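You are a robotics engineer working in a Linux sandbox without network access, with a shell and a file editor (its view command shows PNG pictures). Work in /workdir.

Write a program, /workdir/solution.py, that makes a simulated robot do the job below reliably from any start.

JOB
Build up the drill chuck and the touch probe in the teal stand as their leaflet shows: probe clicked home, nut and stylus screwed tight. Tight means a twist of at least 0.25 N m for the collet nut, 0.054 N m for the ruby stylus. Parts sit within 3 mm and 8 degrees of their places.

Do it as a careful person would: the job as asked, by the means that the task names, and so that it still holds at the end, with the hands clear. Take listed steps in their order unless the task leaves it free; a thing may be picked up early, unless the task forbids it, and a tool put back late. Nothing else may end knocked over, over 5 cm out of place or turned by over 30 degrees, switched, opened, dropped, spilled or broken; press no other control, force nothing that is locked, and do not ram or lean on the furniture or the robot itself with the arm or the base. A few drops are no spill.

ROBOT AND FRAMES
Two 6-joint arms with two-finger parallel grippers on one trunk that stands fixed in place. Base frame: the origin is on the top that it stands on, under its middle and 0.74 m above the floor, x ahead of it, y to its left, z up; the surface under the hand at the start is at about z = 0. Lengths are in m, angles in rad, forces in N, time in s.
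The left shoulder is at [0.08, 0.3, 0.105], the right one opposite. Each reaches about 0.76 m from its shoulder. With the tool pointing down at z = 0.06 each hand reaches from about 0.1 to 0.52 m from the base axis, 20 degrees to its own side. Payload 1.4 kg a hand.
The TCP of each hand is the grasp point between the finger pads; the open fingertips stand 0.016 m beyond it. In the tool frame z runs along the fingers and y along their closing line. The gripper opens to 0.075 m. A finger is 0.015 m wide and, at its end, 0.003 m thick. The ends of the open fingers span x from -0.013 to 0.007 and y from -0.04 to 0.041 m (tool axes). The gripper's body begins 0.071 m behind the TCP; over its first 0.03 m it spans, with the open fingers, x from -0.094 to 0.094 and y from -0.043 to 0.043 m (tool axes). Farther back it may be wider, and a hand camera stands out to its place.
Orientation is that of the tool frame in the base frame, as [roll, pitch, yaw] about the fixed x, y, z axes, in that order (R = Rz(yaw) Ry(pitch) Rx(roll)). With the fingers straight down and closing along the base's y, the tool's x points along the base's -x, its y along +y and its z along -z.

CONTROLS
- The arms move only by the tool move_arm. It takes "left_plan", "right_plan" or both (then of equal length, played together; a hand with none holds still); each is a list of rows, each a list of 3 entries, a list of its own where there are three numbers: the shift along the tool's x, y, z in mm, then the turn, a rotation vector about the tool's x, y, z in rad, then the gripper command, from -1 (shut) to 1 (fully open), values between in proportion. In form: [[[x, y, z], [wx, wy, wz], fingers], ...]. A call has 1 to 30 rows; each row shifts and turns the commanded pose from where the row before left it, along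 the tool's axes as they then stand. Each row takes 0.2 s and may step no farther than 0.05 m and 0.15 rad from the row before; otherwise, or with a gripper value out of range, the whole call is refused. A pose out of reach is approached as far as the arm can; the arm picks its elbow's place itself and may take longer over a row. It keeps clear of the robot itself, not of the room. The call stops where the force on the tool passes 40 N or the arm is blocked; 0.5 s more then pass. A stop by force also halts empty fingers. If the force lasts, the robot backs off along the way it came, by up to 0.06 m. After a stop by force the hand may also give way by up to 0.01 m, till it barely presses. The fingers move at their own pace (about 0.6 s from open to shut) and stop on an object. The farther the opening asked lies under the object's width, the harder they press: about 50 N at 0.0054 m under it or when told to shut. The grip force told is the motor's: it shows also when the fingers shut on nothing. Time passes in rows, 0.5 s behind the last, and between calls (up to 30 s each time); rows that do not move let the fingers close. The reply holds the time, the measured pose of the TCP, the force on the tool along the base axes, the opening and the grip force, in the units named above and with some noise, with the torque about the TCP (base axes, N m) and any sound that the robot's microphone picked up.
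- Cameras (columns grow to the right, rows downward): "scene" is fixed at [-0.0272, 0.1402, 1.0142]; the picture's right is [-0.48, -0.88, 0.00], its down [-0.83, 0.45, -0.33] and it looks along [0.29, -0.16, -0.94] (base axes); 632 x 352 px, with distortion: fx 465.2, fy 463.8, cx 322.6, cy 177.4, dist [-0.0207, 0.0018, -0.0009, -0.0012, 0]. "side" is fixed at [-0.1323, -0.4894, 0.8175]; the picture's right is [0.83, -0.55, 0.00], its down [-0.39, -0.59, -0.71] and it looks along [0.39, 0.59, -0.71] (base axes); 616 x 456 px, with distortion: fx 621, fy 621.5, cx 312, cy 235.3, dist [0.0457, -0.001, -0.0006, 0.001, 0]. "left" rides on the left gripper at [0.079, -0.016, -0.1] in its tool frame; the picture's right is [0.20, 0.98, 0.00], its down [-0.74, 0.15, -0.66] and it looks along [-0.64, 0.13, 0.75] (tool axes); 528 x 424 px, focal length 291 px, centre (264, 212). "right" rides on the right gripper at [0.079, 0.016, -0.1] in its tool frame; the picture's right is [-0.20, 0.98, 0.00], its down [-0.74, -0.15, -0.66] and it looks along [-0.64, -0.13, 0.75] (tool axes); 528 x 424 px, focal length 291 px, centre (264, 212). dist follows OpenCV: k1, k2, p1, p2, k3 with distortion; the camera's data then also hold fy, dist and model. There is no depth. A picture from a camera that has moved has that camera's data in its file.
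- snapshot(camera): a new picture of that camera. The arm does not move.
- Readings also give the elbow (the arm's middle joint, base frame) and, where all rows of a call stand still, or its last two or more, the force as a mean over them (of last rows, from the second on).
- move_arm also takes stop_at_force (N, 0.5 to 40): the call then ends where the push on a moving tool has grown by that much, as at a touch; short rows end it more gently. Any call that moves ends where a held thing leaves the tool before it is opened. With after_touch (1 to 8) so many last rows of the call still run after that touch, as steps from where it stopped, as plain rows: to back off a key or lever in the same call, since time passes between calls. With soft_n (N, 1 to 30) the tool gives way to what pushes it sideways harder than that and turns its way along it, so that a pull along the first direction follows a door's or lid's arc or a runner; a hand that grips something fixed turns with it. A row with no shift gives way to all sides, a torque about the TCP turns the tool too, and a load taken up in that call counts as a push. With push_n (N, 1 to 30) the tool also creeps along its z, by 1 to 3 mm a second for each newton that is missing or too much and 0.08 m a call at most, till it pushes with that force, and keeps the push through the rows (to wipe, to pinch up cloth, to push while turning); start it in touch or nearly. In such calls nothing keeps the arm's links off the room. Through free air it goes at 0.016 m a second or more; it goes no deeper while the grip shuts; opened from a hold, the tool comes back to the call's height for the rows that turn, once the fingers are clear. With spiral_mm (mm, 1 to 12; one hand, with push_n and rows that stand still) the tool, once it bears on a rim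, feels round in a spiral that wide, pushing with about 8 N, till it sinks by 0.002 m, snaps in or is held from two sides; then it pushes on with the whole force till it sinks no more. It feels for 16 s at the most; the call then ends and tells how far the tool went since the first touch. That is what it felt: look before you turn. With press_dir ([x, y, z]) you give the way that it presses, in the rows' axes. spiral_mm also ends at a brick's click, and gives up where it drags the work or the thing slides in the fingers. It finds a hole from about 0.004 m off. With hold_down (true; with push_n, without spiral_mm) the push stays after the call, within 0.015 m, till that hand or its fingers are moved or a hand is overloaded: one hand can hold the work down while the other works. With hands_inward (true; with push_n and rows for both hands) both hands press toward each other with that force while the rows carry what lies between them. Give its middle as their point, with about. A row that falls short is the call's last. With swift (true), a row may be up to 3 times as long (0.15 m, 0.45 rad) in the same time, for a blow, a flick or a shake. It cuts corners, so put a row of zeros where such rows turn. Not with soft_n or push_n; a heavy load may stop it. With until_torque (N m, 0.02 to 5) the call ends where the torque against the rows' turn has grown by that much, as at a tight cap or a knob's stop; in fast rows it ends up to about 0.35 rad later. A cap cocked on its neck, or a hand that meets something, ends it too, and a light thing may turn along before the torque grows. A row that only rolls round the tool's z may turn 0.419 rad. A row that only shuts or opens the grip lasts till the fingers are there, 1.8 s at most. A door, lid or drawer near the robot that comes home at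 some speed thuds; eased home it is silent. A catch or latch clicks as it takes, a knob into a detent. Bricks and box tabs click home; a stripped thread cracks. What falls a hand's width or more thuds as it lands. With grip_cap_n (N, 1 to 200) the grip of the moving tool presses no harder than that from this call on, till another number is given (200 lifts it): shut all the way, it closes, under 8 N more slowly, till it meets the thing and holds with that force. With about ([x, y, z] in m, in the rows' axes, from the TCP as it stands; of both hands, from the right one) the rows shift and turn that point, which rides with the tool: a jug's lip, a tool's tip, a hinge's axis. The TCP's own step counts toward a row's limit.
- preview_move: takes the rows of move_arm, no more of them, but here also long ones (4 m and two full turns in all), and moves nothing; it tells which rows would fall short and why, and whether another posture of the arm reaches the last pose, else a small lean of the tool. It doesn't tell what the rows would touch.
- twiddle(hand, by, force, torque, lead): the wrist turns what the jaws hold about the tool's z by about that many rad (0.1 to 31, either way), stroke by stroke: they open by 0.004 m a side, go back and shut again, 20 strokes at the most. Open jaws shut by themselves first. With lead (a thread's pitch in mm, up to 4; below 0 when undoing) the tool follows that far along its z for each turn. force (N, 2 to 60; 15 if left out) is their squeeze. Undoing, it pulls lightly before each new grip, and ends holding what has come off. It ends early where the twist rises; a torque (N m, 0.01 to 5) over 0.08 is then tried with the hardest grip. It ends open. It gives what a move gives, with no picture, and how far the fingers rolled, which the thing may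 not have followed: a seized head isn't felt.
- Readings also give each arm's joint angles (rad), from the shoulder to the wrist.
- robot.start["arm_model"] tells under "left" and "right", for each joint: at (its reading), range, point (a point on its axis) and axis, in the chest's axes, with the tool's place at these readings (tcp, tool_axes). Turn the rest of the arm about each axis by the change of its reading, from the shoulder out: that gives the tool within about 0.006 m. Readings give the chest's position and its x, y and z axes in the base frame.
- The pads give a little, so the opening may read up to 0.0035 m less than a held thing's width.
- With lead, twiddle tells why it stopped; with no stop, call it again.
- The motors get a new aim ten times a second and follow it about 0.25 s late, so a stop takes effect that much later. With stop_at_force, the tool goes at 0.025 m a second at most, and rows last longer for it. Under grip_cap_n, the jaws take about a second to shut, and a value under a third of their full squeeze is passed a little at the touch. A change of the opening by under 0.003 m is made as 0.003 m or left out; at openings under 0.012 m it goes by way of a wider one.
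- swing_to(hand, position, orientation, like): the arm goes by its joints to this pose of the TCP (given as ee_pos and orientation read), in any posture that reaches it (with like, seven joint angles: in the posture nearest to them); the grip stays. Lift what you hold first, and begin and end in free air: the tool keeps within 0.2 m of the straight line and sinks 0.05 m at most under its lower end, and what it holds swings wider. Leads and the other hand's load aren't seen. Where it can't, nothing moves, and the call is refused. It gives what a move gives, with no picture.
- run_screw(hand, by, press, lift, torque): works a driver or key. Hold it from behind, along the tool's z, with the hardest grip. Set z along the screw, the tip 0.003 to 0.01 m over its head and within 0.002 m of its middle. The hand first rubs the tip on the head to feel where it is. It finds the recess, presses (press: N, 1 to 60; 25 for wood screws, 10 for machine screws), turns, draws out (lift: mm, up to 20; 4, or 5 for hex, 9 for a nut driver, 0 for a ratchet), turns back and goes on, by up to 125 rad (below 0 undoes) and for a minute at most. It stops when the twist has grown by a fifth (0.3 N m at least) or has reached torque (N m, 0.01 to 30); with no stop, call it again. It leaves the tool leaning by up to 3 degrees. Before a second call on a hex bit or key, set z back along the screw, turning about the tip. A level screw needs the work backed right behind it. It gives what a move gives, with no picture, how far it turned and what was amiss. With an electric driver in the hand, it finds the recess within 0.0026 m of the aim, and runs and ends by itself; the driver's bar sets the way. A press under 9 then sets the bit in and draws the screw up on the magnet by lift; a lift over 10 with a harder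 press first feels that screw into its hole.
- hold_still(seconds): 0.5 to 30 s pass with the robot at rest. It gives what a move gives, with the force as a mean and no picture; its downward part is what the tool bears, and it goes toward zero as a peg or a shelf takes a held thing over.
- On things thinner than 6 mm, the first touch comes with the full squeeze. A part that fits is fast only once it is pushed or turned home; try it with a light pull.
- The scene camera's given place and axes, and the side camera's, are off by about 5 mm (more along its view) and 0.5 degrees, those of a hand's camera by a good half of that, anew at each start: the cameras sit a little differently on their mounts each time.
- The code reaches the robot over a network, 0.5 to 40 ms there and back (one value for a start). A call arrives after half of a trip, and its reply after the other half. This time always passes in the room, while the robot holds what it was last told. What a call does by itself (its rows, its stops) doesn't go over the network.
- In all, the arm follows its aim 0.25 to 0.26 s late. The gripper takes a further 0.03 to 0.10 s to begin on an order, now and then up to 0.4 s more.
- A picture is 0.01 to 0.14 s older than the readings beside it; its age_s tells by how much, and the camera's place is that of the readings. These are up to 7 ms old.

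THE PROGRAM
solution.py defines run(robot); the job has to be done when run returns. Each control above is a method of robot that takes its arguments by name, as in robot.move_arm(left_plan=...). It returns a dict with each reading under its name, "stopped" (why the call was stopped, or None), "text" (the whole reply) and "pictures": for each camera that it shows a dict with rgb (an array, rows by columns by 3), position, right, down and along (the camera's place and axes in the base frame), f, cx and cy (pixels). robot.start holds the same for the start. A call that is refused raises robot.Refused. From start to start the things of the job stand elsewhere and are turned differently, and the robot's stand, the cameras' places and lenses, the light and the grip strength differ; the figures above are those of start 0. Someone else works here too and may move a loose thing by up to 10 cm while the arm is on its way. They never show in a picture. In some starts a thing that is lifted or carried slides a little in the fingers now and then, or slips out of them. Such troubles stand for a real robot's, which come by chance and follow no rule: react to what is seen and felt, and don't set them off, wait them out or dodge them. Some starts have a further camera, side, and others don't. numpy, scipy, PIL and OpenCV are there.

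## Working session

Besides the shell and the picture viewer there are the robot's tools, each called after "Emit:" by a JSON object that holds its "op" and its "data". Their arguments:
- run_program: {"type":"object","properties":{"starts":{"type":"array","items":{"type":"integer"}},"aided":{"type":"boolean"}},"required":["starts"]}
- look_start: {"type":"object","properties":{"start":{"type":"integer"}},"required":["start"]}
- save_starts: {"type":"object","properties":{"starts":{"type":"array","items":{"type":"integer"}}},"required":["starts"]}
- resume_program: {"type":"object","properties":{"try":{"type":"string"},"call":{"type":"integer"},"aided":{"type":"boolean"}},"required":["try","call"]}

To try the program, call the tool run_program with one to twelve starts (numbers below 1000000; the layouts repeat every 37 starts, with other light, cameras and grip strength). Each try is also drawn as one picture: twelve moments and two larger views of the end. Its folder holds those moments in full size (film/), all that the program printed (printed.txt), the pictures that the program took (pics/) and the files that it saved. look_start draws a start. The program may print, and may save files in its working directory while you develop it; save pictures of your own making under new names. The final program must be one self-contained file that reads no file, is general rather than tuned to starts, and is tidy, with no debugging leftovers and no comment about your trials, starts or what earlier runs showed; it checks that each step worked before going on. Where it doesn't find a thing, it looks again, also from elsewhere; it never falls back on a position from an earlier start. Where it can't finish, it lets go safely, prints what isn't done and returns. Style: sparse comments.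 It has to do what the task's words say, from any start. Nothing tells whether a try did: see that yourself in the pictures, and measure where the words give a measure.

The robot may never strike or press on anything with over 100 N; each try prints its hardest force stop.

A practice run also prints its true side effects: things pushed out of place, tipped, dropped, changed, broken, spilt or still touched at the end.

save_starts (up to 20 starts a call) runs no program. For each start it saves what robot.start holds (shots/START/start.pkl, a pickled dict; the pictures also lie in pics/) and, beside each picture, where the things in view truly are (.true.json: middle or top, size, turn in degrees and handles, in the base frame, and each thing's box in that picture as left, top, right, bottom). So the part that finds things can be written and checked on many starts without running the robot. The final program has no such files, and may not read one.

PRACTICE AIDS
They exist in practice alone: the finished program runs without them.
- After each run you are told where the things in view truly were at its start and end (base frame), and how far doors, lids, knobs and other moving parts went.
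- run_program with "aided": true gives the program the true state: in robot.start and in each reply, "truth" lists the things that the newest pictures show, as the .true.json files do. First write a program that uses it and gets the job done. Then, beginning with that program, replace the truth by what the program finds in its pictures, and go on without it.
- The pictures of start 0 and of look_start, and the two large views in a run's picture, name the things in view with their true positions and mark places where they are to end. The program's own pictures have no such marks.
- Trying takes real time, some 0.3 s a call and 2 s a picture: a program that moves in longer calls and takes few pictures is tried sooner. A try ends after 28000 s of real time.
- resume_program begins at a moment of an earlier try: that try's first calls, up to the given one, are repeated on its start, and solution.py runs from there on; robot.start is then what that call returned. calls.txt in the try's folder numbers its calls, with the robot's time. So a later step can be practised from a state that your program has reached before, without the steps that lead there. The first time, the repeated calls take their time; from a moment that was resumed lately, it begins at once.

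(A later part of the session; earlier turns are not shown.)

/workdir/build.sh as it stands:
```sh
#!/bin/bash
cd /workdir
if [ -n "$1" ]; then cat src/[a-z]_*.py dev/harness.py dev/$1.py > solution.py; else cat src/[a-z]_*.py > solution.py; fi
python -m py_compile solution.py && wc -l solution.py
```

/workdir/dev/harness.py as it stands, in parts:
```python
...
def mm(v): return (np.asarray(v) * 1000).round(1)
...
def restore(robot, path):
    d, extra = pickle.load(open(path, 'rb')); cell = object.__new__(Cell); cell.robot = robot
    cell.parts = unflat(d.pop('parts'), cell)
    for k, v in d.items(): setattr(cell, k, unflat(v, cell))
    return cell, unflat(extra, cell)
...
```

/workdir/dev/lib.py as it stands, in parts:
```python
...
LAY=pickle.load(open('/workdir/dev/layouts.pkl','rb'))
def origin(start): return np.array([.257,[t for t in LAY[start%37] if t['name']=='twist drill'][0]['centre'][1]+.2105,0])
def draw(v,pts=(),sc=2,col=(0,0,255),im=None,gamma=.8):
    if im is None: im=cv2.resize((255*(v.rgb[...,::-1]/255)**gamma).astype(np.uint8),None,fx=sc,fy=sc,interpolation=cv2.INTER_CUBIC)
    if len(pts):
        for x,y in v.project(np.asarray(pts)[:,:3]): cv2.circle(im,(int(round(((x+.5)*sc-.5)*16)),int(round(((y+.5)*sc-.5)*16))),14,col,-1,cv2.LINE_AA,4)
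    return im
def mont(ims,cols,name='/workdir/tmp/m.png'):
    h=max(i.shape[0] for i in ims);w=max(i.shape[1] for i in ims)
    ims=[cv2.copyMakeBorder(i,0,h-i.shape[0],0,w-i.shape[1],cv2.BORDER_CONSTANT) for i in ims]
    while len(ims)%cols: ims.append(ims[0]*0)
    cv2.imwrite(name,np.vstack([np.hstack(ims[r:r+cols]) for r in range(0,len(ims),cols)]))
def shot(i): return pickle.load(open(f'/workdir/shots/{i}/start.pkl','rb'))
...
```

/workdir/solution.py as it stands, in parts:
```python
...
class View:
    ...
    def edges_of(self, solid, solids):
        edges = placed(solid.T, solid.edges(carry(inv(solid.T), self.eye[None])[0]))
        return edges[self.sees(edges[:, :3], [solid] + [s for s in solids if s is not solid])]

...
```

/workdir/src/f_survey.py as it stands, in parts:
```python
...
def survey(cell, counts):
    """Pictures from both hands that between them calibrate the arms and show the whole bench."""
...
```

Emit:
{"op": "run_program", "data": {"starts": [0,14], "aided": true}}

```text
start 0: the program ran to its end; ended at 104 s after 56 calls; force stops 0; side effects: none; picture: runs/009_start0/film.png
truly, at the start (base frame, m): collet chuck middle [0.347, 0.047, 0.022], turned 165.0 degrees; gold collet middle [0.127, 0.047, 0.016], turned -58.0 degrees; twist drill middle [0.199, -0.14, 0.052], turned -90.0 degrees; probe shank middle [0.409, 0.224, 0.018], turned 171.0 degrees; collet nut middle [0.271, -0.085, 0.032], turned -100.0 degrees; touch probe middle [0.38, 0.127, 0.02], turned 4.0 degrees; ruby stylus middle [0.261, -0.14, 0.047], turned -90.0 degrees; aluminium billet middle [0.301, -0.3, 0.018], turned -2.0 degrees; brass wedge middle [0.303, -0.219, 0.016], turned -87.0 degrees; leaflet middle [0.514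, -0.48, 0.133], turned -90.0 degrees; fixed jaw middle [0.21, -0.302, 0.011], turned -92.0 degrees; sliding jaw middle [0.21, -0.238, 0.011], turned -92.0 degrees; leaflet middle [0.53, 0.072, 0.133], turned -90.0 degrees; aluminium billet middle [0.301, -0.66, 0.018], turned 2.0 degrees; fixed jaw middle [0.21, -0.658, 0.011], turned 92.0 degrees
truly, at the end (base frame, m): collet chuck middle [0.347, 0.047, 0.022], turned 165.0 degrees; gold collet middle [0.127, 0.047, 0.016], turned -58.0 degrees; twist drill middle [0.199, -0.14, 0.052], turned -90.0 degrees; probe shank middle [0.409, 0.224, 0.018], turned 171.0 degrees; collet nut middle [0.271, -0.085, 0.032], turned -100.0 degrees; touch probe middle [0.38, 0.127, 0.02], turned 4.0 degrees; ruby stylus middle [0.261, -0.14, 0.047], turned -90.0 degrees; fixed jaw middle [0.21, -0.302, 0.011], turned -92.0 degrees; aluminium billet middle [0.301, -0.3, 0.018], turned -2.0 degrees; sliding jaw middle [0.21, -0.238, 0.011], turned -92.0 degrees; brass wedge middle [0.303, -0.219, 0.016], turned -87.0 degrees; leaflet middle [0.514, -0.48, 0.133], turned -90.0 degrees; fixed jaw middle [0.21, -0.658, 0.011], turned 92.0 degrees; aluminium billet middle [0.301, -0.66, 0.018], turned 2.0 degrees; sliding jaw middle [0.21, -0.722, 0.011], turned 92.0 degrees
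15 15 104.0 71

start 14: the program ran to its end; ended at 105 s after 58 calls; force stops 0; side effects: none; picture: runs/009_start14/film.png
truly, at the start (base frame, m): collet chuck middle [0.137, 0.544, 0.022], turned -116.0 degrees; gold collet middle [0.386, 0.193, 0.016], turned -51.0 degrees; twist drill middle [0.199, 0.16, 0.052], turned -90.0 degrees; probe shank middle [0.406, 0.368, 0.052], turned -9.0 degrees; collet nut middle [0.25, 0.204, 0.032], turned -88.0 degrees; touch probe middle [0.359, 0.293, 0.02], turned -19.0 degrees; ruby stylus middle [0.261, 0.16, 0.047], turned -90.0 degrees; leaflet middle [0.525, 0.336, 0.133], turned -88.0 degrees; aluminium billet middle [0.301, -0.36, 0.018], turned 2.0 degrees; leaflet middle [0.514, -0.18, 0.133], turned -90.0 degrees; fixed jaw middle [0.21, -0.358, 0.011], turned 92.0 degrees; brass wedge middle [0.303, 0.081, 0.016], turned -87.0 degrees; sliding jaw middle [0.21, 0.062, 0.011], turned -92.0 degrees; aluminium billet middle [0.301, 0.0, 0.018], turned -2.0 degrees; fixed jaw middle [0.21, -0.002, 0.011], turned -92.0 degrees
truly, at the end (base frame, m): collet chuck middle [0.137, 0.544, 0.022], turned -116.0 degrees; gold collet middle [0.386, 0.193, 0.016], turned -51.0 degrees; twist drill middle [0.199, 0.16, 0.052], turned -90.0 degrees; probe shank middle [0.406, 0.368, 0.052], turned -9.0 degrees; collet nut middle [0.25, 0.204, 0.032], turned -88.0 degrees; touch probe middle [0.359, 0.293, 0.02], turned -19.0 degrees; ruby stylus middle [0.261, 0.16, 0.047], turned -90.0 degrees; sliding jaw middle [0.21, -0.422, 0.011], turned 92.0 degrees; fixed jaw middle [0.21, -0.358, 0.011], turned 92.0 degrees; sliding jaw middle [0.21, 0.062, 0.011], turned -92.0 degrees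; brass wedge middle [0.303, 0.081, 0.016], turned -87.0 degrees; aluminium billet middle [0.301, -0.36, 0.018], turned 2.0 degrees; fixed jaw middle [0.21, -0.002, 0.011], turned -92.0 degrees; aluminium billet middle [0.301, 0.0, 0.018], turned -2.0 degrees; leaflet middle [0.525, 0.336, 0.133], turned -88.0 degrees; leaflet middle [0.514, -0.18, 0.133], turned -90.0 degrees
15 15 105.4 70
```

```bash
cd /workdir; cat runs/009_start*/dev.txt; cd dev; python - <<'E'
from lib import *
class Fake: start=shot(0)
cell,ex=restore(Fake(),f'../runs/009_start0/survey.pkl')
mont([draw(v,sc=.66) for v in ex['views']],5)
E
```

```text
[-0.2566 -0.0681  0.    ] [array([0.1883, 0.0048, 0.0025]), array([ 0.171 , -0.5536,  0.0001])] [False, False]
[(np.True_, 472, np.float64(0.87)), (np.True_, 399, np.float64(0.87)), (np.True_, 469, np.float64(0.92)), (np.True_, 328, np.float64(0.94)), (np.True_, 329, np.float64(0.93)), (np.True_, 335, np.float64(0.96)), (np.True_, 321, np.float64(0.94)), (np.True_, 339, np.float64(0.96)), (np.True_, 487, np.float64(0.92)), (np.True_, 323, np.float64(0.93)), (np.True_, 444, np.float64(0.95)), (np.True_, 502, np.float64(0.94)), (np.True_, 309, np.float64(0.92)), (np.True_, 414, np.float64(0.92)), (np.True_, 433, np.float64(0.95))]
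[ -9.9   0.6   8.   37.6  19.6   8.5  -0.4  -0.6  -2.9   1.3   0.9   0.1  11.8  -2.1   0.9   2.  -13.   -0.    0.6   1.7   7.4  12.   -2.2]
[ 2.2  2.7 11.8  7.2  1.2  5.2  0.4  0.7  0.8  1.1  1.1  4.9  0.5  0.4  1.7  1.4  1.4  1.   0.3  1.9  2.7  4.5  0.6]
[ -7.    2.3  -1.2  51.6  -2.  -19.4  -0.1  -2.2   3.7   1.9   0.4   1.1   9.8  -2.6  -1.1  -3.8 -10.5  -0.    0.6   0.8   4.9  14.3  -1.7]
[2.1 3.6 8.8 5.2 1.5 5.3 0.4 0.6 0.8 1.1 1.  4.9 0.7 0.8 1.5 2.5 2.2 1.  0.3 1.4 3.  5.  0.5]
state survey clock 104.0
[-0.2633 -0.3767  0.    ] [array([ 0.1876, -0.0358,  0.0018]), array([ 0.1758, -0.5506,  0.0034])] [False, False]
[(np.True_, 419, np.float64(0.94)), (np.True_, 364, np.float64(0.97)), (np.True_, 257, np.float64(0.92)), (np.True_, 392, np.float64(0.92)), (np.True_, 324, np.float64(0.95)), (np.True_, 288, np.float64(0.94)), (np.True_, 277, np.float64(0.93)), (np.True_, 449, np.float64(0.91)), (np.True_, 562, np.float64(0.69)), (np.True_, 458, np.float64(0.98)), (np.True_, 265, np.float64(0.99)), (np.True_, 587, np.float64(0.76)), (np.True_, 330, np.float64(0.92)), (np.True_, 283, np.float64(0.77)), (np.True_, 419, np.float64(0.93))]
[  5.6   5.7   7.9  21.2  -1.4  45.6   3.1  -1.6  -0.1  -2.   -4.8  -0.3  11.8   8.9   1.4  -1.5 -16.    0.    0.5   1.9   8.4  11.5  -2. ]
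[ 2.6  3.2 12.7  8.1  1.3  5.4  0.2  0.7  1.1  0.9  0.8  4.9  0.6  0.5  2.1  1.4  1.6  1.   0.5  1.9  3.8  5.1  0.6]
[  3.6 -36.9  30.9 -56.6  31.7  33.2   0.1   2.   -4.8   1.    4.2  -1.2   4.2   7.    1.   -7.3  -3.7   0.    1.8   3.    7.2  16.2  -2. ]
[ 3.5  8.8 13.5  7.6  4.2  6.1  0.5  0.8  1.6  1.3  1.3  4.9  1.3  2.2  1.9  5.5  5.   1.   0.5  1.7  3.5  5.4  0.9]
state survey clock 105.4
```

View /workdir/tmp/m.png

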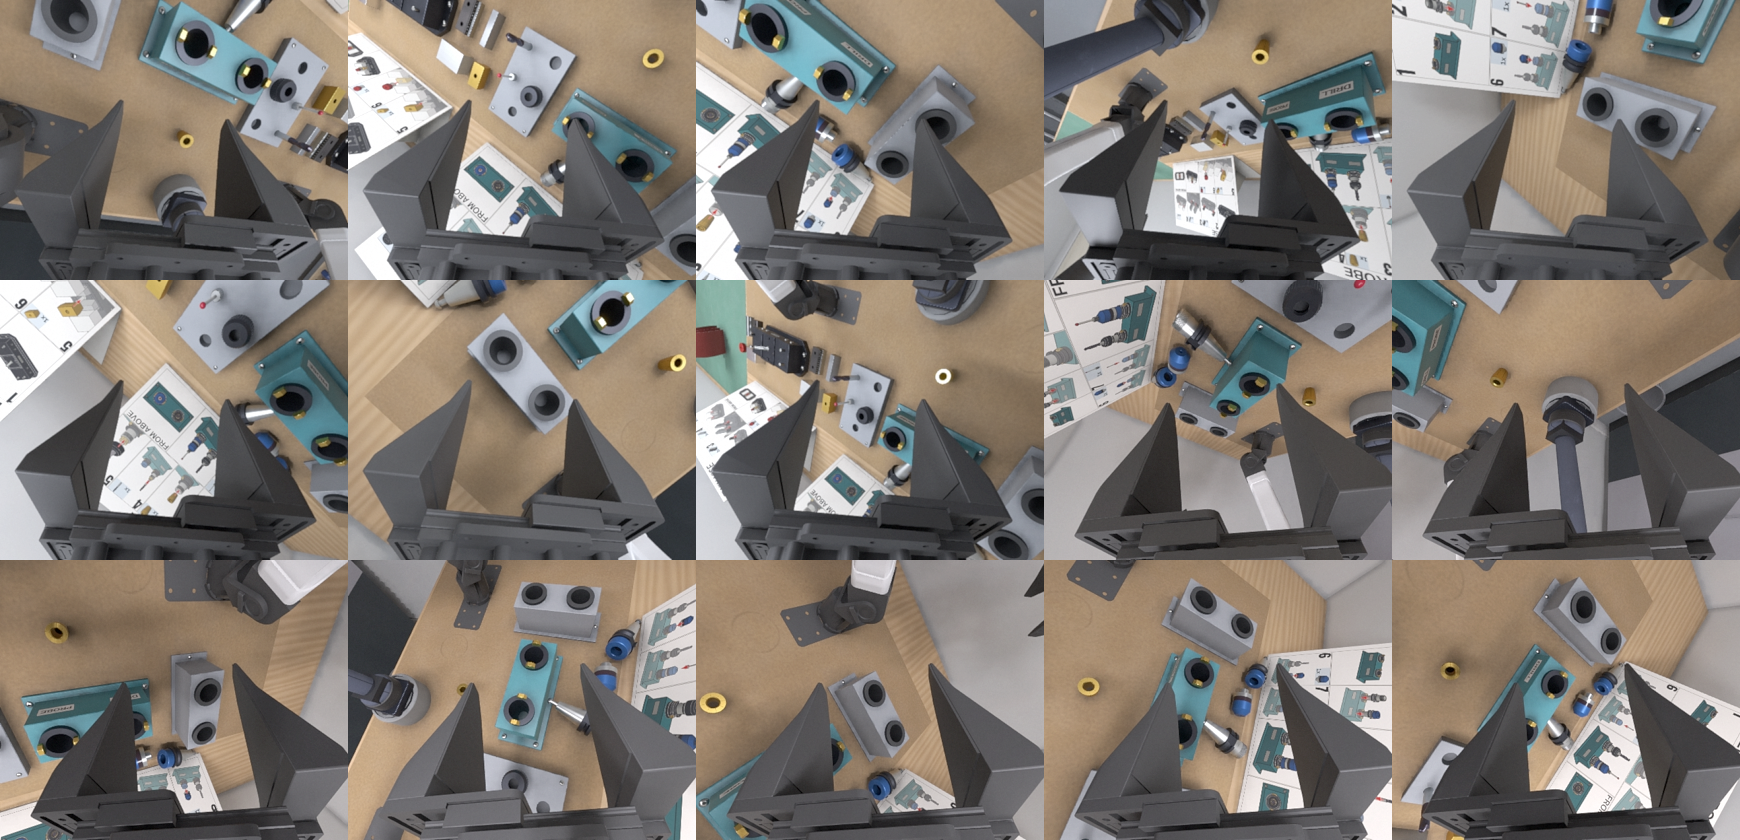

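Emit:
{"op": "run_program", "data": {"starts": [1,3,4,9,10,16,22,27,29,31], "aided": true}}

```text
start 1: the program ran to its end; ended at 99 s after 56 calls; force stops 0; side effects: none; picture: runs/010_start1/film.png
truly, at the start (base frame, m): collet chuck middle [0.334, 0.361, 0.022], turned -171.0 degrees; gold collet middle [0.126, -0.058, 0.016], turned 114.0 degrees; twist drill middle [0.199, -0.14, 0.052], turned -90.0 degrees; probe shank middle [0.331, 0.089, 0.02], turned -50.0 degrees; collet nut middle [0.269, -0.089, 0.032], turned -97.0 degrees; touch probe middle [0.368, 0.198, 0.02], turned 58.0 degrees; ruby stylus middle [0.261, -0.14, 0.047], turned -90.0 degrees; aluminium billet middle [0.301, -0.3, 0.018], turned -2.0 degrees; brass wedge middle [0.303, -0.219, 0.016], turned -87.0 degrees; leaflet middle [0.514, -0.48, 0.133], turned -90.0 degrees; fixed jaw middle [0.21, -0.302, 0.011], turned -92.0 degrees; sliding jaw middle [0.21, -0.238, 0.011], turned -92.0 degrees; leaflet middle [0.528, 0.075, 0.133], turned -91.0 degrees; aluminium billet middle [0.301, -0.66, 0.018], turned 2.0 degrees; fixed jaw middle [0.21, -0.658, 0.011], turned 92.0 degrees
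truly, at the end (base frame, m): collet chuck middle [0.334, 0.361, 0.022], turned -171.0 degrees; gold collet middle [0.126, -0.058, 0.016], turned 114.0 degrees; twist drill middle [0.199, -0.14, 0.052], turned -90.0 degrees; probe shank middle [0.331, 0.089, 0.02], turned -50.0 degrees; collet nut middle [0.269, -0.089, 0.032], turned -97.0 degrees; touch probe middle [0.368, 0.198, 0.02], turned 58.0 degrees; ruby stylus middle [0.261, -0.14, 0.047], turned -90.0 degrees; fixed jaw middle [0.21, -0.302, 0.011], turned -92.0 degrees; aluminium billet middle [0.301, -0.3, 0.018], turned -2.0 degrees; sliding jaw middle [0.21, -0.238, 0.011], turned -92.0 degrees; brass wedge middle [0.303, -0.219, 0.016], turned -87.0 degrees; fixed jaw middle [0.21, -0.658, 0.011], turned 92.0 degrees; leaflet middle [0.514, -0.48, 0.133], turned -90.0 degrees; aluminium billet middle [0.301, -0.66, 0.018], turned 2.0 degrees; sliding jaw middle [0.21, -0.722, 0.011], turned 92.0 degrees
14 15 98.8 76

start 3: the program ran to its end; ended at 107 s after 57 calls; force stops 0; side effects: none; picture: runs/010_start3/film.png
truly, at the start (base frame, m): collet chuck middle [0.122, 0.168, 0.019], turned 24.0 degrees; gold collet middle [0.375, 0.179, 0.016], turned 25.0 degrees; twist drill middle [0.199, -0.14, 0.052], turned -90.0 degrees; probe shank middle [0.169, 0.11, 0.02], turned -62.0 degrees; collet nut middle [0.254, -0.084, 0.032], turned -82.0 degrees; touch probe middle [0.351, -0.027, 0.02], turned -49.0 degrees; ruby stylus middle [0.261, -0.14, 0.047], turned -90.0 degrees; aluminium billet middle [0.301, -0.3, 0.018], turned -2.0 degrees; brass wedge middle [0.303, -0.219, 0.016], turned -87.0 degrees; leaflet middle [0.517, 0.14, 0.133], turned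 -88.0 degrees; leaflet middle [0.514, -0.48, 0.133], turned -90.0 degrees; fixed jaw middle [0.21, -0.302, 0.011], turned -92.0 degrees; sliding jaw middle [0.21, -0.238, 0.011], turned -92.0 degrees; aluminium billet middle [0.301, -0.66, 0.018], turned 2.0 degrees; fixed jaw middle [0.21, -0.658, 0.011], turned 92.0 degrees
truly, at the end (base frame, m): collet chuck middle [0.122, 0.168, 0.019], turned 24.0 degrees; gold collet middle [0.375, 0.179, 0.016], turned 25.0 degrees; twist drill middle [0.199, -0.14, 0.052], turned -90.0 degrees; probe shank middle [0.169, 0.11, 0.02], turned -62.0 degrees; collet nut middle [0.254, -0.084, 0.032], turned -82.0 degrees; touch probe middle [0.351, -0.027, 0.02], turned -49.0 degrees; ruby stylus middle [0.261, -0.14, 0.047], turned -90.0 degrees; fixed jaw middle [0.21, -0.302, 0.011], turned -92.0 degrees; aluminium billet middle [0.301, -0.3, 0.018], turned -2.0 degrees; sliding jaw middle [0.21, -0.238, 0.011], turned -92.0 degrees; brass wedge middle [0.303, -0.219, 0.016], turned -87.0 degrees; fixed jaw middle [0.21, -0.658, 0.011], turned 92.0 degrees; leaflet middle [0.514, -0.48, 0.133], turned -90.0 degrees; aluminium billet middle [0.301, -0.66, 0.018], turned 2.0 degrees; sliding jaw middle [0.21, -0.722, 0.011], turned 92.0 degrees
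15 15 106.8 78

start 4: the program ran to its end; ended at 112 s after 58 calls; force stops 0; side effects: none; picture: runs/010_start4/film.png
truly, at the start (base frame, m): collet chuck middle [0.362, 0.154, 0.022], turned -124.0 degrees; gold collet middle [0.156, 0.033, 0.016], turned 6.0 degrees; twist drill middle [0.199, -0.14, 0.052], turned -90.0 degrees; probe shank middle [0.406, 0.249, 0.018], turned 23.0 degrees; collet nut middle [0.251, -0.086, 0.032], turned -98.0 degrees; touch probe middle [0.353, -0.033, 0.02], turned 64.0 degrees; ruby stylus middle [0.261, -0.14, 0.047], turned -90.0 degrees; aluminium billet middle [0.301, -0.3, 0.018], turned -2.0 degrees; brass wedge middle [0.303, -0.219, 0.016], turned -87.0 degrees; leaflet middle [0.514, -0.48, 0.133], turned -90.0 degrees; fixed jaw middle [0.21, -0.302, 0.011], turned -92.0 degrees; sliding jaw middle [0.21, -0.238, 0.011], turned -92.0 degrees; leaflet middle [0.548, 0.058, 0.133], turned -92.0 degrees; aluminium billet middle [0.301, -0.66, 0.018], turned 2.0 degrees; fixed jaw middle [0.21, -0.658, 0.011], turned 92.0 degrees
truly, at the end (base frame, m): collet chuck middle [0.362, 0.154, 0.022], turned -124.0 degrees; gold collet middle [0.156, 0.033, 0.016], turned 6.0 degrees; twist drill middle [0.199, -0.14, 0.052], turned -90.0 degrees; probe shank middle [0.406, 0.249, 0.018], turned 23.0 degrees; collet nut middle [0.251, -0.086, 0.032], turned -98.0 degrees; touch probe middle [0.353, -0.033, 0.02], turned 64.0 degrees; ruby stylus middle [0.261, -0.14, 0.047], turned -90.0 degrees; fixed jaw middle [0.21, -0.302, 0.011], turned -92.0 degrees; aluminium billet middle [0.301, -0.3, 0.018], turned -2.0 degrees; sliding jaw middle [0.21, -0.238, 0.011], turned -92.0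 degrees; brass wedge middle [0.303, -0.219, 0.016], turned -87.0 degrees; leaflet middle [0.514, -0.48, 0.133], turned -90.0 degrees; fixed jaw middle [0.21, -0.658, 0.011], turned 92.0 degrees; aluminium billet middle [0.301, -0.66, 0.018], turned 2.0 degrees; sliding jaw middle [0.21, -0.722, 0.011], turned 92.0 degrees
15 15 112.1 89

start 9: the program ran to its end; ended at 107 s after 57 calls; force stops 0; side effects: none; picture: runs/010_start9/film.png
truly, at the start (base frame, m): collet chuck middle [0.359, -0.082, 0.022], turned 121.0 degrees; gold collet middle [0.121, -0.082, 0.016], turned 37.0 degrees; twist drill middle [0.199, -0.24, 0.052], turned -90.0 degrees; probe shank middle [0.15, 0.166, 0.02], turned 66.0 degrees; collet nut middle [0.262, -0.186, 0.032], turned -96.0 degrees; touch probe middle [0.304, 0.081, 0.02], turned -130.0 degrees; ruby stylus middle [0.261, -0.24, 0.047], turned -90.0 degrees; brass wedge middle [0.303, -0.319, 0.016], turned -87.0 degrees; aluminium billet middle [0.301, -0.4, 0.018], turned -2.0 degrees; sliding jaw middle [0.21, -0.338, 0.011], turned -92.0 degrees; fixed jaw middle [0.21, -0.402, 0.011], turned -92.0 degrees; leaflet middle [0.522, 0.015, 0.133], turned -90.0 degrees; leaflet middle [0.514, -0.58, 0.133], turned -90.0 degrees
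truly, at the end (base frame, m): collet chuck middle [0.359, -0.082, 0.022], turned 121.0 degrees; gold collet middle [0.121, -0.082, 0.016], turned 37.0 degrees; twist drill middle [0.199, -0.24, 0.052], turned -90.0 degrees; probe shank middle [0.15, 0.166, 0.02], turned 66.0 degrees; collet nut middle [0.262, -0.186, 0.032], turned -96.0 degrees; touch probe middle [0.304, 0.081, 0.02], turned -130.0 degrees; ruby stylus middle [0.261, -0.24, 0.047], turned -90.0 degrees; fixed jaw middle [0.21, -0.402, 0.011], turned -92.0 degrees; aluminium billet middle [0.301, -0.4, 0.018], turned -2.0 degrees; sliding jaw middle [0.21, -0.338, 0.011], turned -92.0 degrees; brass wedge middle [0.303, -0.319, 0.016], turned -87.0 degrees; leaflet middle [0.514, -0.58, 0.133], turned -90.0 degrees; fixed jaw middle [0.21, -0.758, 0.011], turned 92.0 degrees; aluminium billet middle [0.301, -0.76, 0.018], turned 2.0 degrees
15 15 106.8 80

start 10: the program ran to its end; ended at 101 s after 56 calls; force stops 0; side effects: none; picture: runs/010_start10/film.png
truly, at the start (base frame, m): collet chuck middle [0.3, 0.302, 0.022], turned 2.0 degrees; gold collet middle [0.36, 0.163, 0.016], turned 112.0 degrees; twist drill middle [0.199, -0.14, 0.052], turned -90.0 degrees; probe shank middle [0.156, 0.136, 0.02], turned 155.0 degrees; collet nut middle [0.26, -0.083, 0.032], turned -85.0 degrees; touch probe middle [0.368, 0.089, 0.02], turned 44.0 degrees; ruby stylus middle [0.261, -0.14, 0.047], turned -90.0 degrees; aluminium billet middle [0.301, -0.3, 0.018], turned -2.0 degrees; brass wedge middle [0.303, -0.219, 0.016], turned -87.0 degrees; leaflet middle [0.514, -0.48, 0.133], turned -90.0 degrees; fixed jaw middle [0.21, -0.302, 0.011], turned -92.0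 degrees; sliding jaw middle [0.21, -0.238, 0.011], turned -92.0 degrees; leaflet middle [0.529, 0.095, 0.133], turned -89.0 degrees
truly, at the end (base frame, m): collet chuck middle [0.3, 0.302, 0.022], turned 2.0 degrees; gold collet middle [0.36, 0.163, 0.016], turned 112.0 degrees; twist drill middle [0.199, -0.14, 0.052], turned -90.0 degrees; probe shank middle [0.156, 0.136, 0.02], turned 155.0 degrees; collet nut middle [0.26, -0.083, 0.032], turned -85.0 degrees; touch probe middle [0.368, 0.089, 0.02], turned 44.0 degrees; ruby stylus middle [0.261, -0.14, 0.047], turned -90.0 degrees; fixed jaw middle [0.21, -0.302, 0.011], turned -92.0 degrees; aluminium billet middle [0.301, -0.3, 0.018], turned -2.0 degrees; sliding jaw middle [0.21, -0.238, 0.011], turned -92.0 degrees; brass wedge middle [0.303, -0.219, 0.016], turned -87.0 degrees; leaflet middle [0.514, -0.48, 0.133], turned -90.0 degrees; fixed jaw middle [0.21, -0.658, 0.011], turned 92.0 degrees; aluminium billet middle [0.301, -0.66, 0.018], turned 2.0 degrees; sliding jaw middle [0.21, -0.722, 0.011], turned 92.0 degrees
15 15 101.1 74

start 16: the program ran to its end; ended at 75 s after 43 calls; force stops 0; side effects: none; picture: runs/010_start16/film.png
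truly, at the start (base frame, m): collet chuck middle [0.229, 0.485, 0.023], turned -75.0 degrees; gold collet middle [0.116, 0.153, 0.016], turned 53.0 degrees; twist drill middle [0.199, 0.16, 0.052], turned -90.0 degrees; probe shank middle [0.123, 0.509, 0.02], turned 106.0 degrees; collet nut middle [0.261, 0.218, 0.032], turned -90.0 degrees; touch probe middle [0.373, 0.298, 0.02], turned 6.0 degrees; ruby stylus middle [0.261, 0.16, 0.047], turned -90.0 degrees; aluminium billet middle [0.301, -0.36, 0.018], turned 2.0 degrees; leaflet middle [0.514, -0.18, 0.133], turned -90.0 degrees; leaflet middle [0.529, 0.415, 0.133], turned -91.0 degrees; sliding jaw middle [0.21, -0.422, 0.011], turned 92.0 degrees; brass wedge middle [0.303, 0.081, 0.016], turned -87.0 degrees; sliding jaw middle [0.21, 0.062, 0.011], turned -92.0 degrees; aluminium billet middle [0.301, 0.0, 0.018], turned -2.0 degrees; fixed jaw middle [0.21, -0.002, 0.011], turned -92.0 degrees
truly, at the end (base frame, m): collet chuck middle [0.229, 0.485, 0.023], turned -75.0 degrees; gold collet middle [0.116, 0.153, 0.016], turned 53.0 degrees; twist drill middle [0.199, 0.16, 0.052], turned -90.0 degrees; probe shank middle [0.123, 0.509, 0.02], turned 106.0 degrees; collet nut middle [0.261, 0.218, 0.032], turned -90.0 degrees; touch probe middle [0.373, 0.298, 0.02], turned 6.0 degrees; ruby stylus middle [0.261, 0.16, 0.047], turned -90.0 degrees; sliding jaw middle [0.21, -0.422, 0.011], turned 92.0 degrees; fixed jaw middle [0.21, -0.358, 0.011], turned 92.0 degrees; aluminium billet middle [0.301, -0.36, 0.018], turned 2.0 degrees; sliding jaw middle [0.21, 0.062, 0.011], turned -92.0 degrees; brass wedge middle [0.303, 0.081, 0.016], turned -87.0 degrees; fixed jaw middle [0.21, -0.002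, 0.011], turned -92.0 degrees; aluminium billet middle [0.301, 0.0, 0.018], turned -2.0 degrees; leaflet middle [0.514, -0.18, 0.133], turned -90.0 degrees
11 11 75.4 56

start 22: the program ran to its end; ended at 106 s after 57 calls; force stops 0; side effects: none; picture: runs/010_start22/film.png
truly, at the start (base frame, m): collet chuck middle [0.295, 0.31, 0.022], turned 3.0 degrees; gold collet middle [0.073, 0.077, 0.016], turned -143.0 degrees; twist drill middle [0.199, -0.14, 0.052], turned -90.0 degrees; probe shank middle [0.334, 0.025, 0.02], turned 90.0 degrees; collet nut middle [0.252, -0.095, 0.032], turned -93.0 degrees; touch probe middle [0.194, 0.08, 0.02], turned -173.0 degrees; ruby stylus middle [0.261, -0.14, 0.047], turned -90.0 degrees; aluminium billet middle [0.301, -0.3, 0.018], turned -2.0 degrees; brass wedge middle [0.303, -0.219, 0.016], turned -87.0 degrees; leaflet middle [0.508, 0.108, 0.133], turned -92.0 degrees; leaflet middle [0.514, -0.48, 0.133], turned -90.0 degrees; fixed jaw middle [0.21, -0.302, 0.011], turned -92.0 degrees; sliding jaw middle [0.21, -0.238, 0.011], turned -92.0 degrees; aluminium billet middle [0.301, -0.66, 0.018], turned 2.0 degrees; fixed jaw middle [0.21, -0.658, 0.011], turned 92.0 degrees
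truly, at the end (base frame, m): collet chuck middle [0.295, 0.31, 0.022], turned 3.0 degrees; gold collet middle [0.073, 0.077, 0.016], turned -143.0 degrees; twist drill middle [0.199, -0.14, 0.052], turned -90.0 degrees; probe shank middle [0.334, 0.025, 0.02], turned 90.0 degrees; collet nut middle [0.252, -0.095, 0.032], turned -93.0 degrees; touch probe middle [0.194, 0.08, 0.02], turned -173.0 degrees; ruby stylus middle [0.261, -0.14, 0.047], turned -90.0 degrees; fixed jaw middle [0.21, -0.302, 0.011], turned -92.0 degrees; aluminium billet middle [0.301, -0.3, 0.018], turned -2.0 degrees; sliding jaw middle [0.21, -0.238, 0.011], turned -92.0 degrees; brass wedge middle [0.303, -0.219, 0.016], turned -87.0 degrees; leaflet middle [0.514, -0.48, 0.133], turned -90.0 degrees; fixed jaw middle [0.21, -0.658, 0.011], turned 92.0 degrees; aluminium billet middle [0.301, -0.66, 0.018], turned 2.0 degrees; sliding jaw middle [0.21, -0.722, 0.011], turned 92.0 degrees
15 15 106.3 77

start 27: the program ran to its end; ended at 104 s after 56 calls; force stops 0; side effects: none; picture: runs/010_start27/film.png
truly, at the start (base frame, m): collet chuck middle [0.357, 0.091, 0.022], turned -37.0 degrees; gold collet middle [0.114, 0.151, 0.016], turned 67.0 degrees; twist drill middle [0.199, -0.19, 0.052], turned -90.0 degrees; probe shank middle [0.375, 0.255, 0.02], turned 9.0 degrees; collet nut middle [0.269, -0.144, 0.032], turned -86.0 degrees; touch probe middle [0.382, -0.183, 0.02], turned 107.0 degrees; ruby stylus middle [0.261, -0.19, 0.047], turned -90.0 degrees; brass wedge middle [0.303, -0.269, 0.016], turned -87.0 degrees; aluminium billet middle [0.301, -0.35, 0.018], turned -2.0 degrees; sliding jaw middle [0.21, -0.288, 0.011], turned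 -92.0 degrees; fixed jaw middle [0.21, -0.352, 0.011], turned -92.0 degrees; leaflet middle [0.514, -0.53, 0.133], turned -90.0 degrees; leaflet middle [0.514, 0.02, 0.133], turned -90.0 degrees; aluminium billet middle [0.301, -0.71, 0.018], turned 2.0 degrees
truly, at the end (base frame, m): collet chuck middle [0.357, 0.091, 0.022], turned -37.0 degrees; gold collet middle [0.114, 0.151, 0.016], turned 67.0 degrees; twist drill middle [0.199, -0.19, 0.052], turned -90.0 degrees; probe shank middle [0.375, 0.255, 0.02], turned 9.0 degrees; collet nut middle [0.269, -0.144, 0.032], turned -86.0 degrees; touch probe middle [0.382, -0.183, 0.02], turned 107.0 degrees; ruby stylus middle [0.261, -0.19, 0.047], turned -90.0 degrees; fixed jaw middle [0.21, -0.352, 0.011], turned -92.0 degrees; aluminium billet middle [0.301, -0.35, 0.018], turned -2.0 degrees; sliding jaw middle [0.21, -0.288, 0.011], turned -92.0 degrees; brass wedge middle [0.303, -0.269, 0.016], turned -87.0 degrees; leaflet middle [0.514, -0.53, 0.133], turned -90.0 degrees; fixed jaw middle [0.21, -0.708, 0.011], turned 92.0 degrees; aluminium billet middle [0.301, -0.71, 0.018], turned 2.0 degrees; sliding jaw middle [0.21, -0.772, 0.011], turned 92.0 degrees
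13 15 104.0 76

start 29: the program ran to its end; ended at 127 s after 71 calls; force stops 0; side effects: none; picture: runs/010_start29/film.png
truly, at the start (base frame, m): collet chuck middle [0.144, 0.006, 0.022], turned 177.0 degrees; gold collet middle [0.344, 0.17, 0.016], turned -68.0 degrees; twist drill middle [0.199, -0.14, 0.052], turned -90.0 degrees; probe shank middle [0.162, 0.175, 0.02], turned -135.0 degrees; collet nut middle [0.256, -0.094, 0.032], turned -84.0 degrees; touch probe middle [0.258, 0.192, 0.02], turned 83.0 degrees; ruby stylus middle [0.261, -0.14, 0.047], turned -90.0 degrees; aluminium billet middle [0.301, -0.3, 0.018], turned -2.0 degrees; brass wedge middle [0.303, -0.219, 0.016], turned -87.0 degrees; leaflet middle [0.514, -0.48, 0.133], turned -90.0 degrees; fixed jaw middle [0.21, -0.302, 0.011], turned -92.0 degrees; leaflet middle [0.502, 0.178, 0.133], turned -82.0 degrees; sliding jaw middle [0.21, -0.238, 0.011], turned -92.0 degrees; aluminium billet middle [0.301, -0.66, 0.018], turned 2.0 degrees; fixed jaw middle [0.21, -0.658, 0.011], turned 92.0 degrees
truly, at the end (base frame, m): collet chuck middle [0.144, 0.006, 0.022], turned 177.0 degrees; gold collet middle [0.344, 0.17, 0.016], turned -68.0 degrees; twist drill middle [0.199, -0.14, 0.052], turned -90.0 degrees; probe shank middle [0.162, 0.175, 0.02], turned -135.0 degrees; collet nut middle [0.256, -0.094, 0.032], turned -84.0 degrees; touch probe middle [0.258, 0.192, 0.02], turned 83.0 degrees; ruby stylus middle [0.261, -0.14, 0.047], turned -90.0 degrees; fixed jaw middle [0.21, -0.302, 0.011], turned -92.0 degrees; aluminium billet middle [0.301, -0.3, 0.018], turned -2.0 degrees; sliding jaw middle [0.21, -0.238, 0.011], turned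 -92.0 degrees; brass wedge middle [0.303, -0.219, 0.016], turned -87.0 degrees; fixed jaw middle [0.21, -0.658, 0.011], turned 92.0 degrees; leaflet middle [0.514, -0.48, 0.133], turned -90.0 degrees; aluminium billet middle [0.301, -0.66, 0.018], turned 2.0 degrees; sliding jaw middle [0.21, -0.722, 0.011], turned 92.0 degrees; leaflet middle [0.502, 0.178, 0.133], turned -82.0 degrees
15 15 126.8 89

start 31: the program ran to its end; ended at 91 s after 55 calls; force stops 0; side effects: none; picture: runs/010_start31/film.png
truly, at the start (base frame, m): collet chuck middle [0.326, 0.204, 0.022], turned -2.0 degrees; gold collet middle [0.349, 0.068, 0.016], turned -169.0 degrees; twist drill middle [0.199, -0.24, 0.052], turned -90.0 degrees; probe shank middle [0.357, -0.123, 0.022], turned -147.0 degrees; collet nut middle [0.259, -0.194, 0.032], turned -98.0 degrees; touch probe middle [0.174, -0.101, 0.02], turned -169.0 degrees; ruby stylus middle [0.261, -0.24, 0.047], turned -90.0 degrees; brass wedge middle [0.303, -0.319, 0.016], turned -87.0 degrees; aluminium billet middle [0.301, -0.4, 0.018], turned -2.0 degrees; sliding jaw middle [0.21, -0.338, 0.011], turned -92.0 degrees; fixed jaw middle [0.21, -0.402, 0.011], turned -92.0 degrees; leaflet middle [0.511, -0.062, 0.133], turned -96.0 degrees; leaflet middle [0.514, -0.58, 0.133], turned -90.0 degrees
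truly, at the end (base frame, m): collet chuck middle [0.326, 0.204, 0.022], turned -2.0 degrees; gold collet middle [0.349, 0.068, 0.016], turned -169.0 degrees; twist drill middle [0.199, -0.24, 0.052], turned -90.0 degrees; probe shank middle [0.357, -0.123, 0.022], turned -147.0 degrees; collet nut middle [0.259, -0.194, 0.032], turned -98.0 degrees; touch probe middle [0.174, -0.101, 0.02], turned -169.0 degrees; ruby stylus middle [0.261, -0.24, 0.047], turned -90.0 degrees; fixed jaw middle [0.21, -0.402, 0.011], turned -92.0 degrees; aluminium billet middle [0.301, -0.4, 0.018], turned -2.0 degrees; sliding jaw middle [0.21, -0.338, 0.011], turned -92.0 degrees; brass wedge middle [0.303, -0.319, 0.016], turned -87.0 degrees; leaflet middle [0.514, -0.58, 0.133], turned -90.0 degrees; fixed jaw middle [0.21, -0.758, 0.011], turned 92.0 degrees
8 15 91.1 69
```

```bash
cd /workdir
cd dev; python - <<'E'
from lib import *
class Fake: start=shot(0)
ims=[]
for r in(31,27,1,16):
    cell,ex=restore(Fake(),f'../runs/010_start{r}/survey.pkl');print(r,[(int(v.placed),len(v.fits),int(100*v.fits.mean())) for v in ex['views']]);print([mm(a.errors[:6]) for a in cell.arms])
    ims+=[draw(v,v.edges_of(cell.stands,[]),sc=1) for v in ex['views'] if not v.placed][:3]
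mont(ims,3)
E
```

```text
31 [(1, 481, 92), (1, 399, 90), (1, 465, 94), (1, 425, 94), (1, 284, 95), (1, 408, 98), (1, 483, 96), (1, 487, 95), (0, 496, 42), (0, 537, 36), (0, 494, 34), (0, 579, 36), (0, 369, 44), (0, 422, 27), (0, 494, 46)]
[array([ 10.3,   2.2, -11. ,  10. , -56.1, -32.9]), array([0., 0., 0., 0., 0., 0.])]
27 [(0, 462, 54), (0, 516, 48), (1, 593, 96), (1, 352, 97), (1, 238, 98), (1, 394, 97), (1, 441, 97), (1, 332, 98), (1, 500, 95), (1, 442, 97), (1, 329, 96), (1, 468, 96), (1, 385, 97), (1, 405, 98), (1, 426, 96)]
[array([  3. ,   8.4, -19.3, -87.2, -16.3, -66.7]), array([-7.8, -9.5,  1.3, 39.9, 18.6, 75.6])]
1 [(1, 386, 94), (0, 100, 99), (1, 428, 97), (1, 463, 95), (1, 389, 98), (1, 247, 91), (1, 272, 97), (1, 388, 96), (1, 540, 92), (1, 398, 94), (1, 308, 92), (1, 376, 92), (1, 355, 95), (1, 284, 97), (1, 333, 90)]
[array([  2.4,  -2.2, -13.8, -67.3,  -3.8,  17.5]), array([ -3.4,  12. ,   3.6, -15.6,  26.2,  15.4])]
16 [(1, 426, 91), (1, 506, 96), (1, 381, 88), (1, 500, 93), (1, 275, 95), (1, 368, 92), (1, 327, 96), (1, 457, 95), (1, 268, 92), (1, 164, 87), (1, 575, 88)]
[array([  3.6,  10.6,  -9.2, -28.8, -15.7,  20.8]), array([ -2.3,   2.6,   1.3,  31.2, -29.8, -16.1])]
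```

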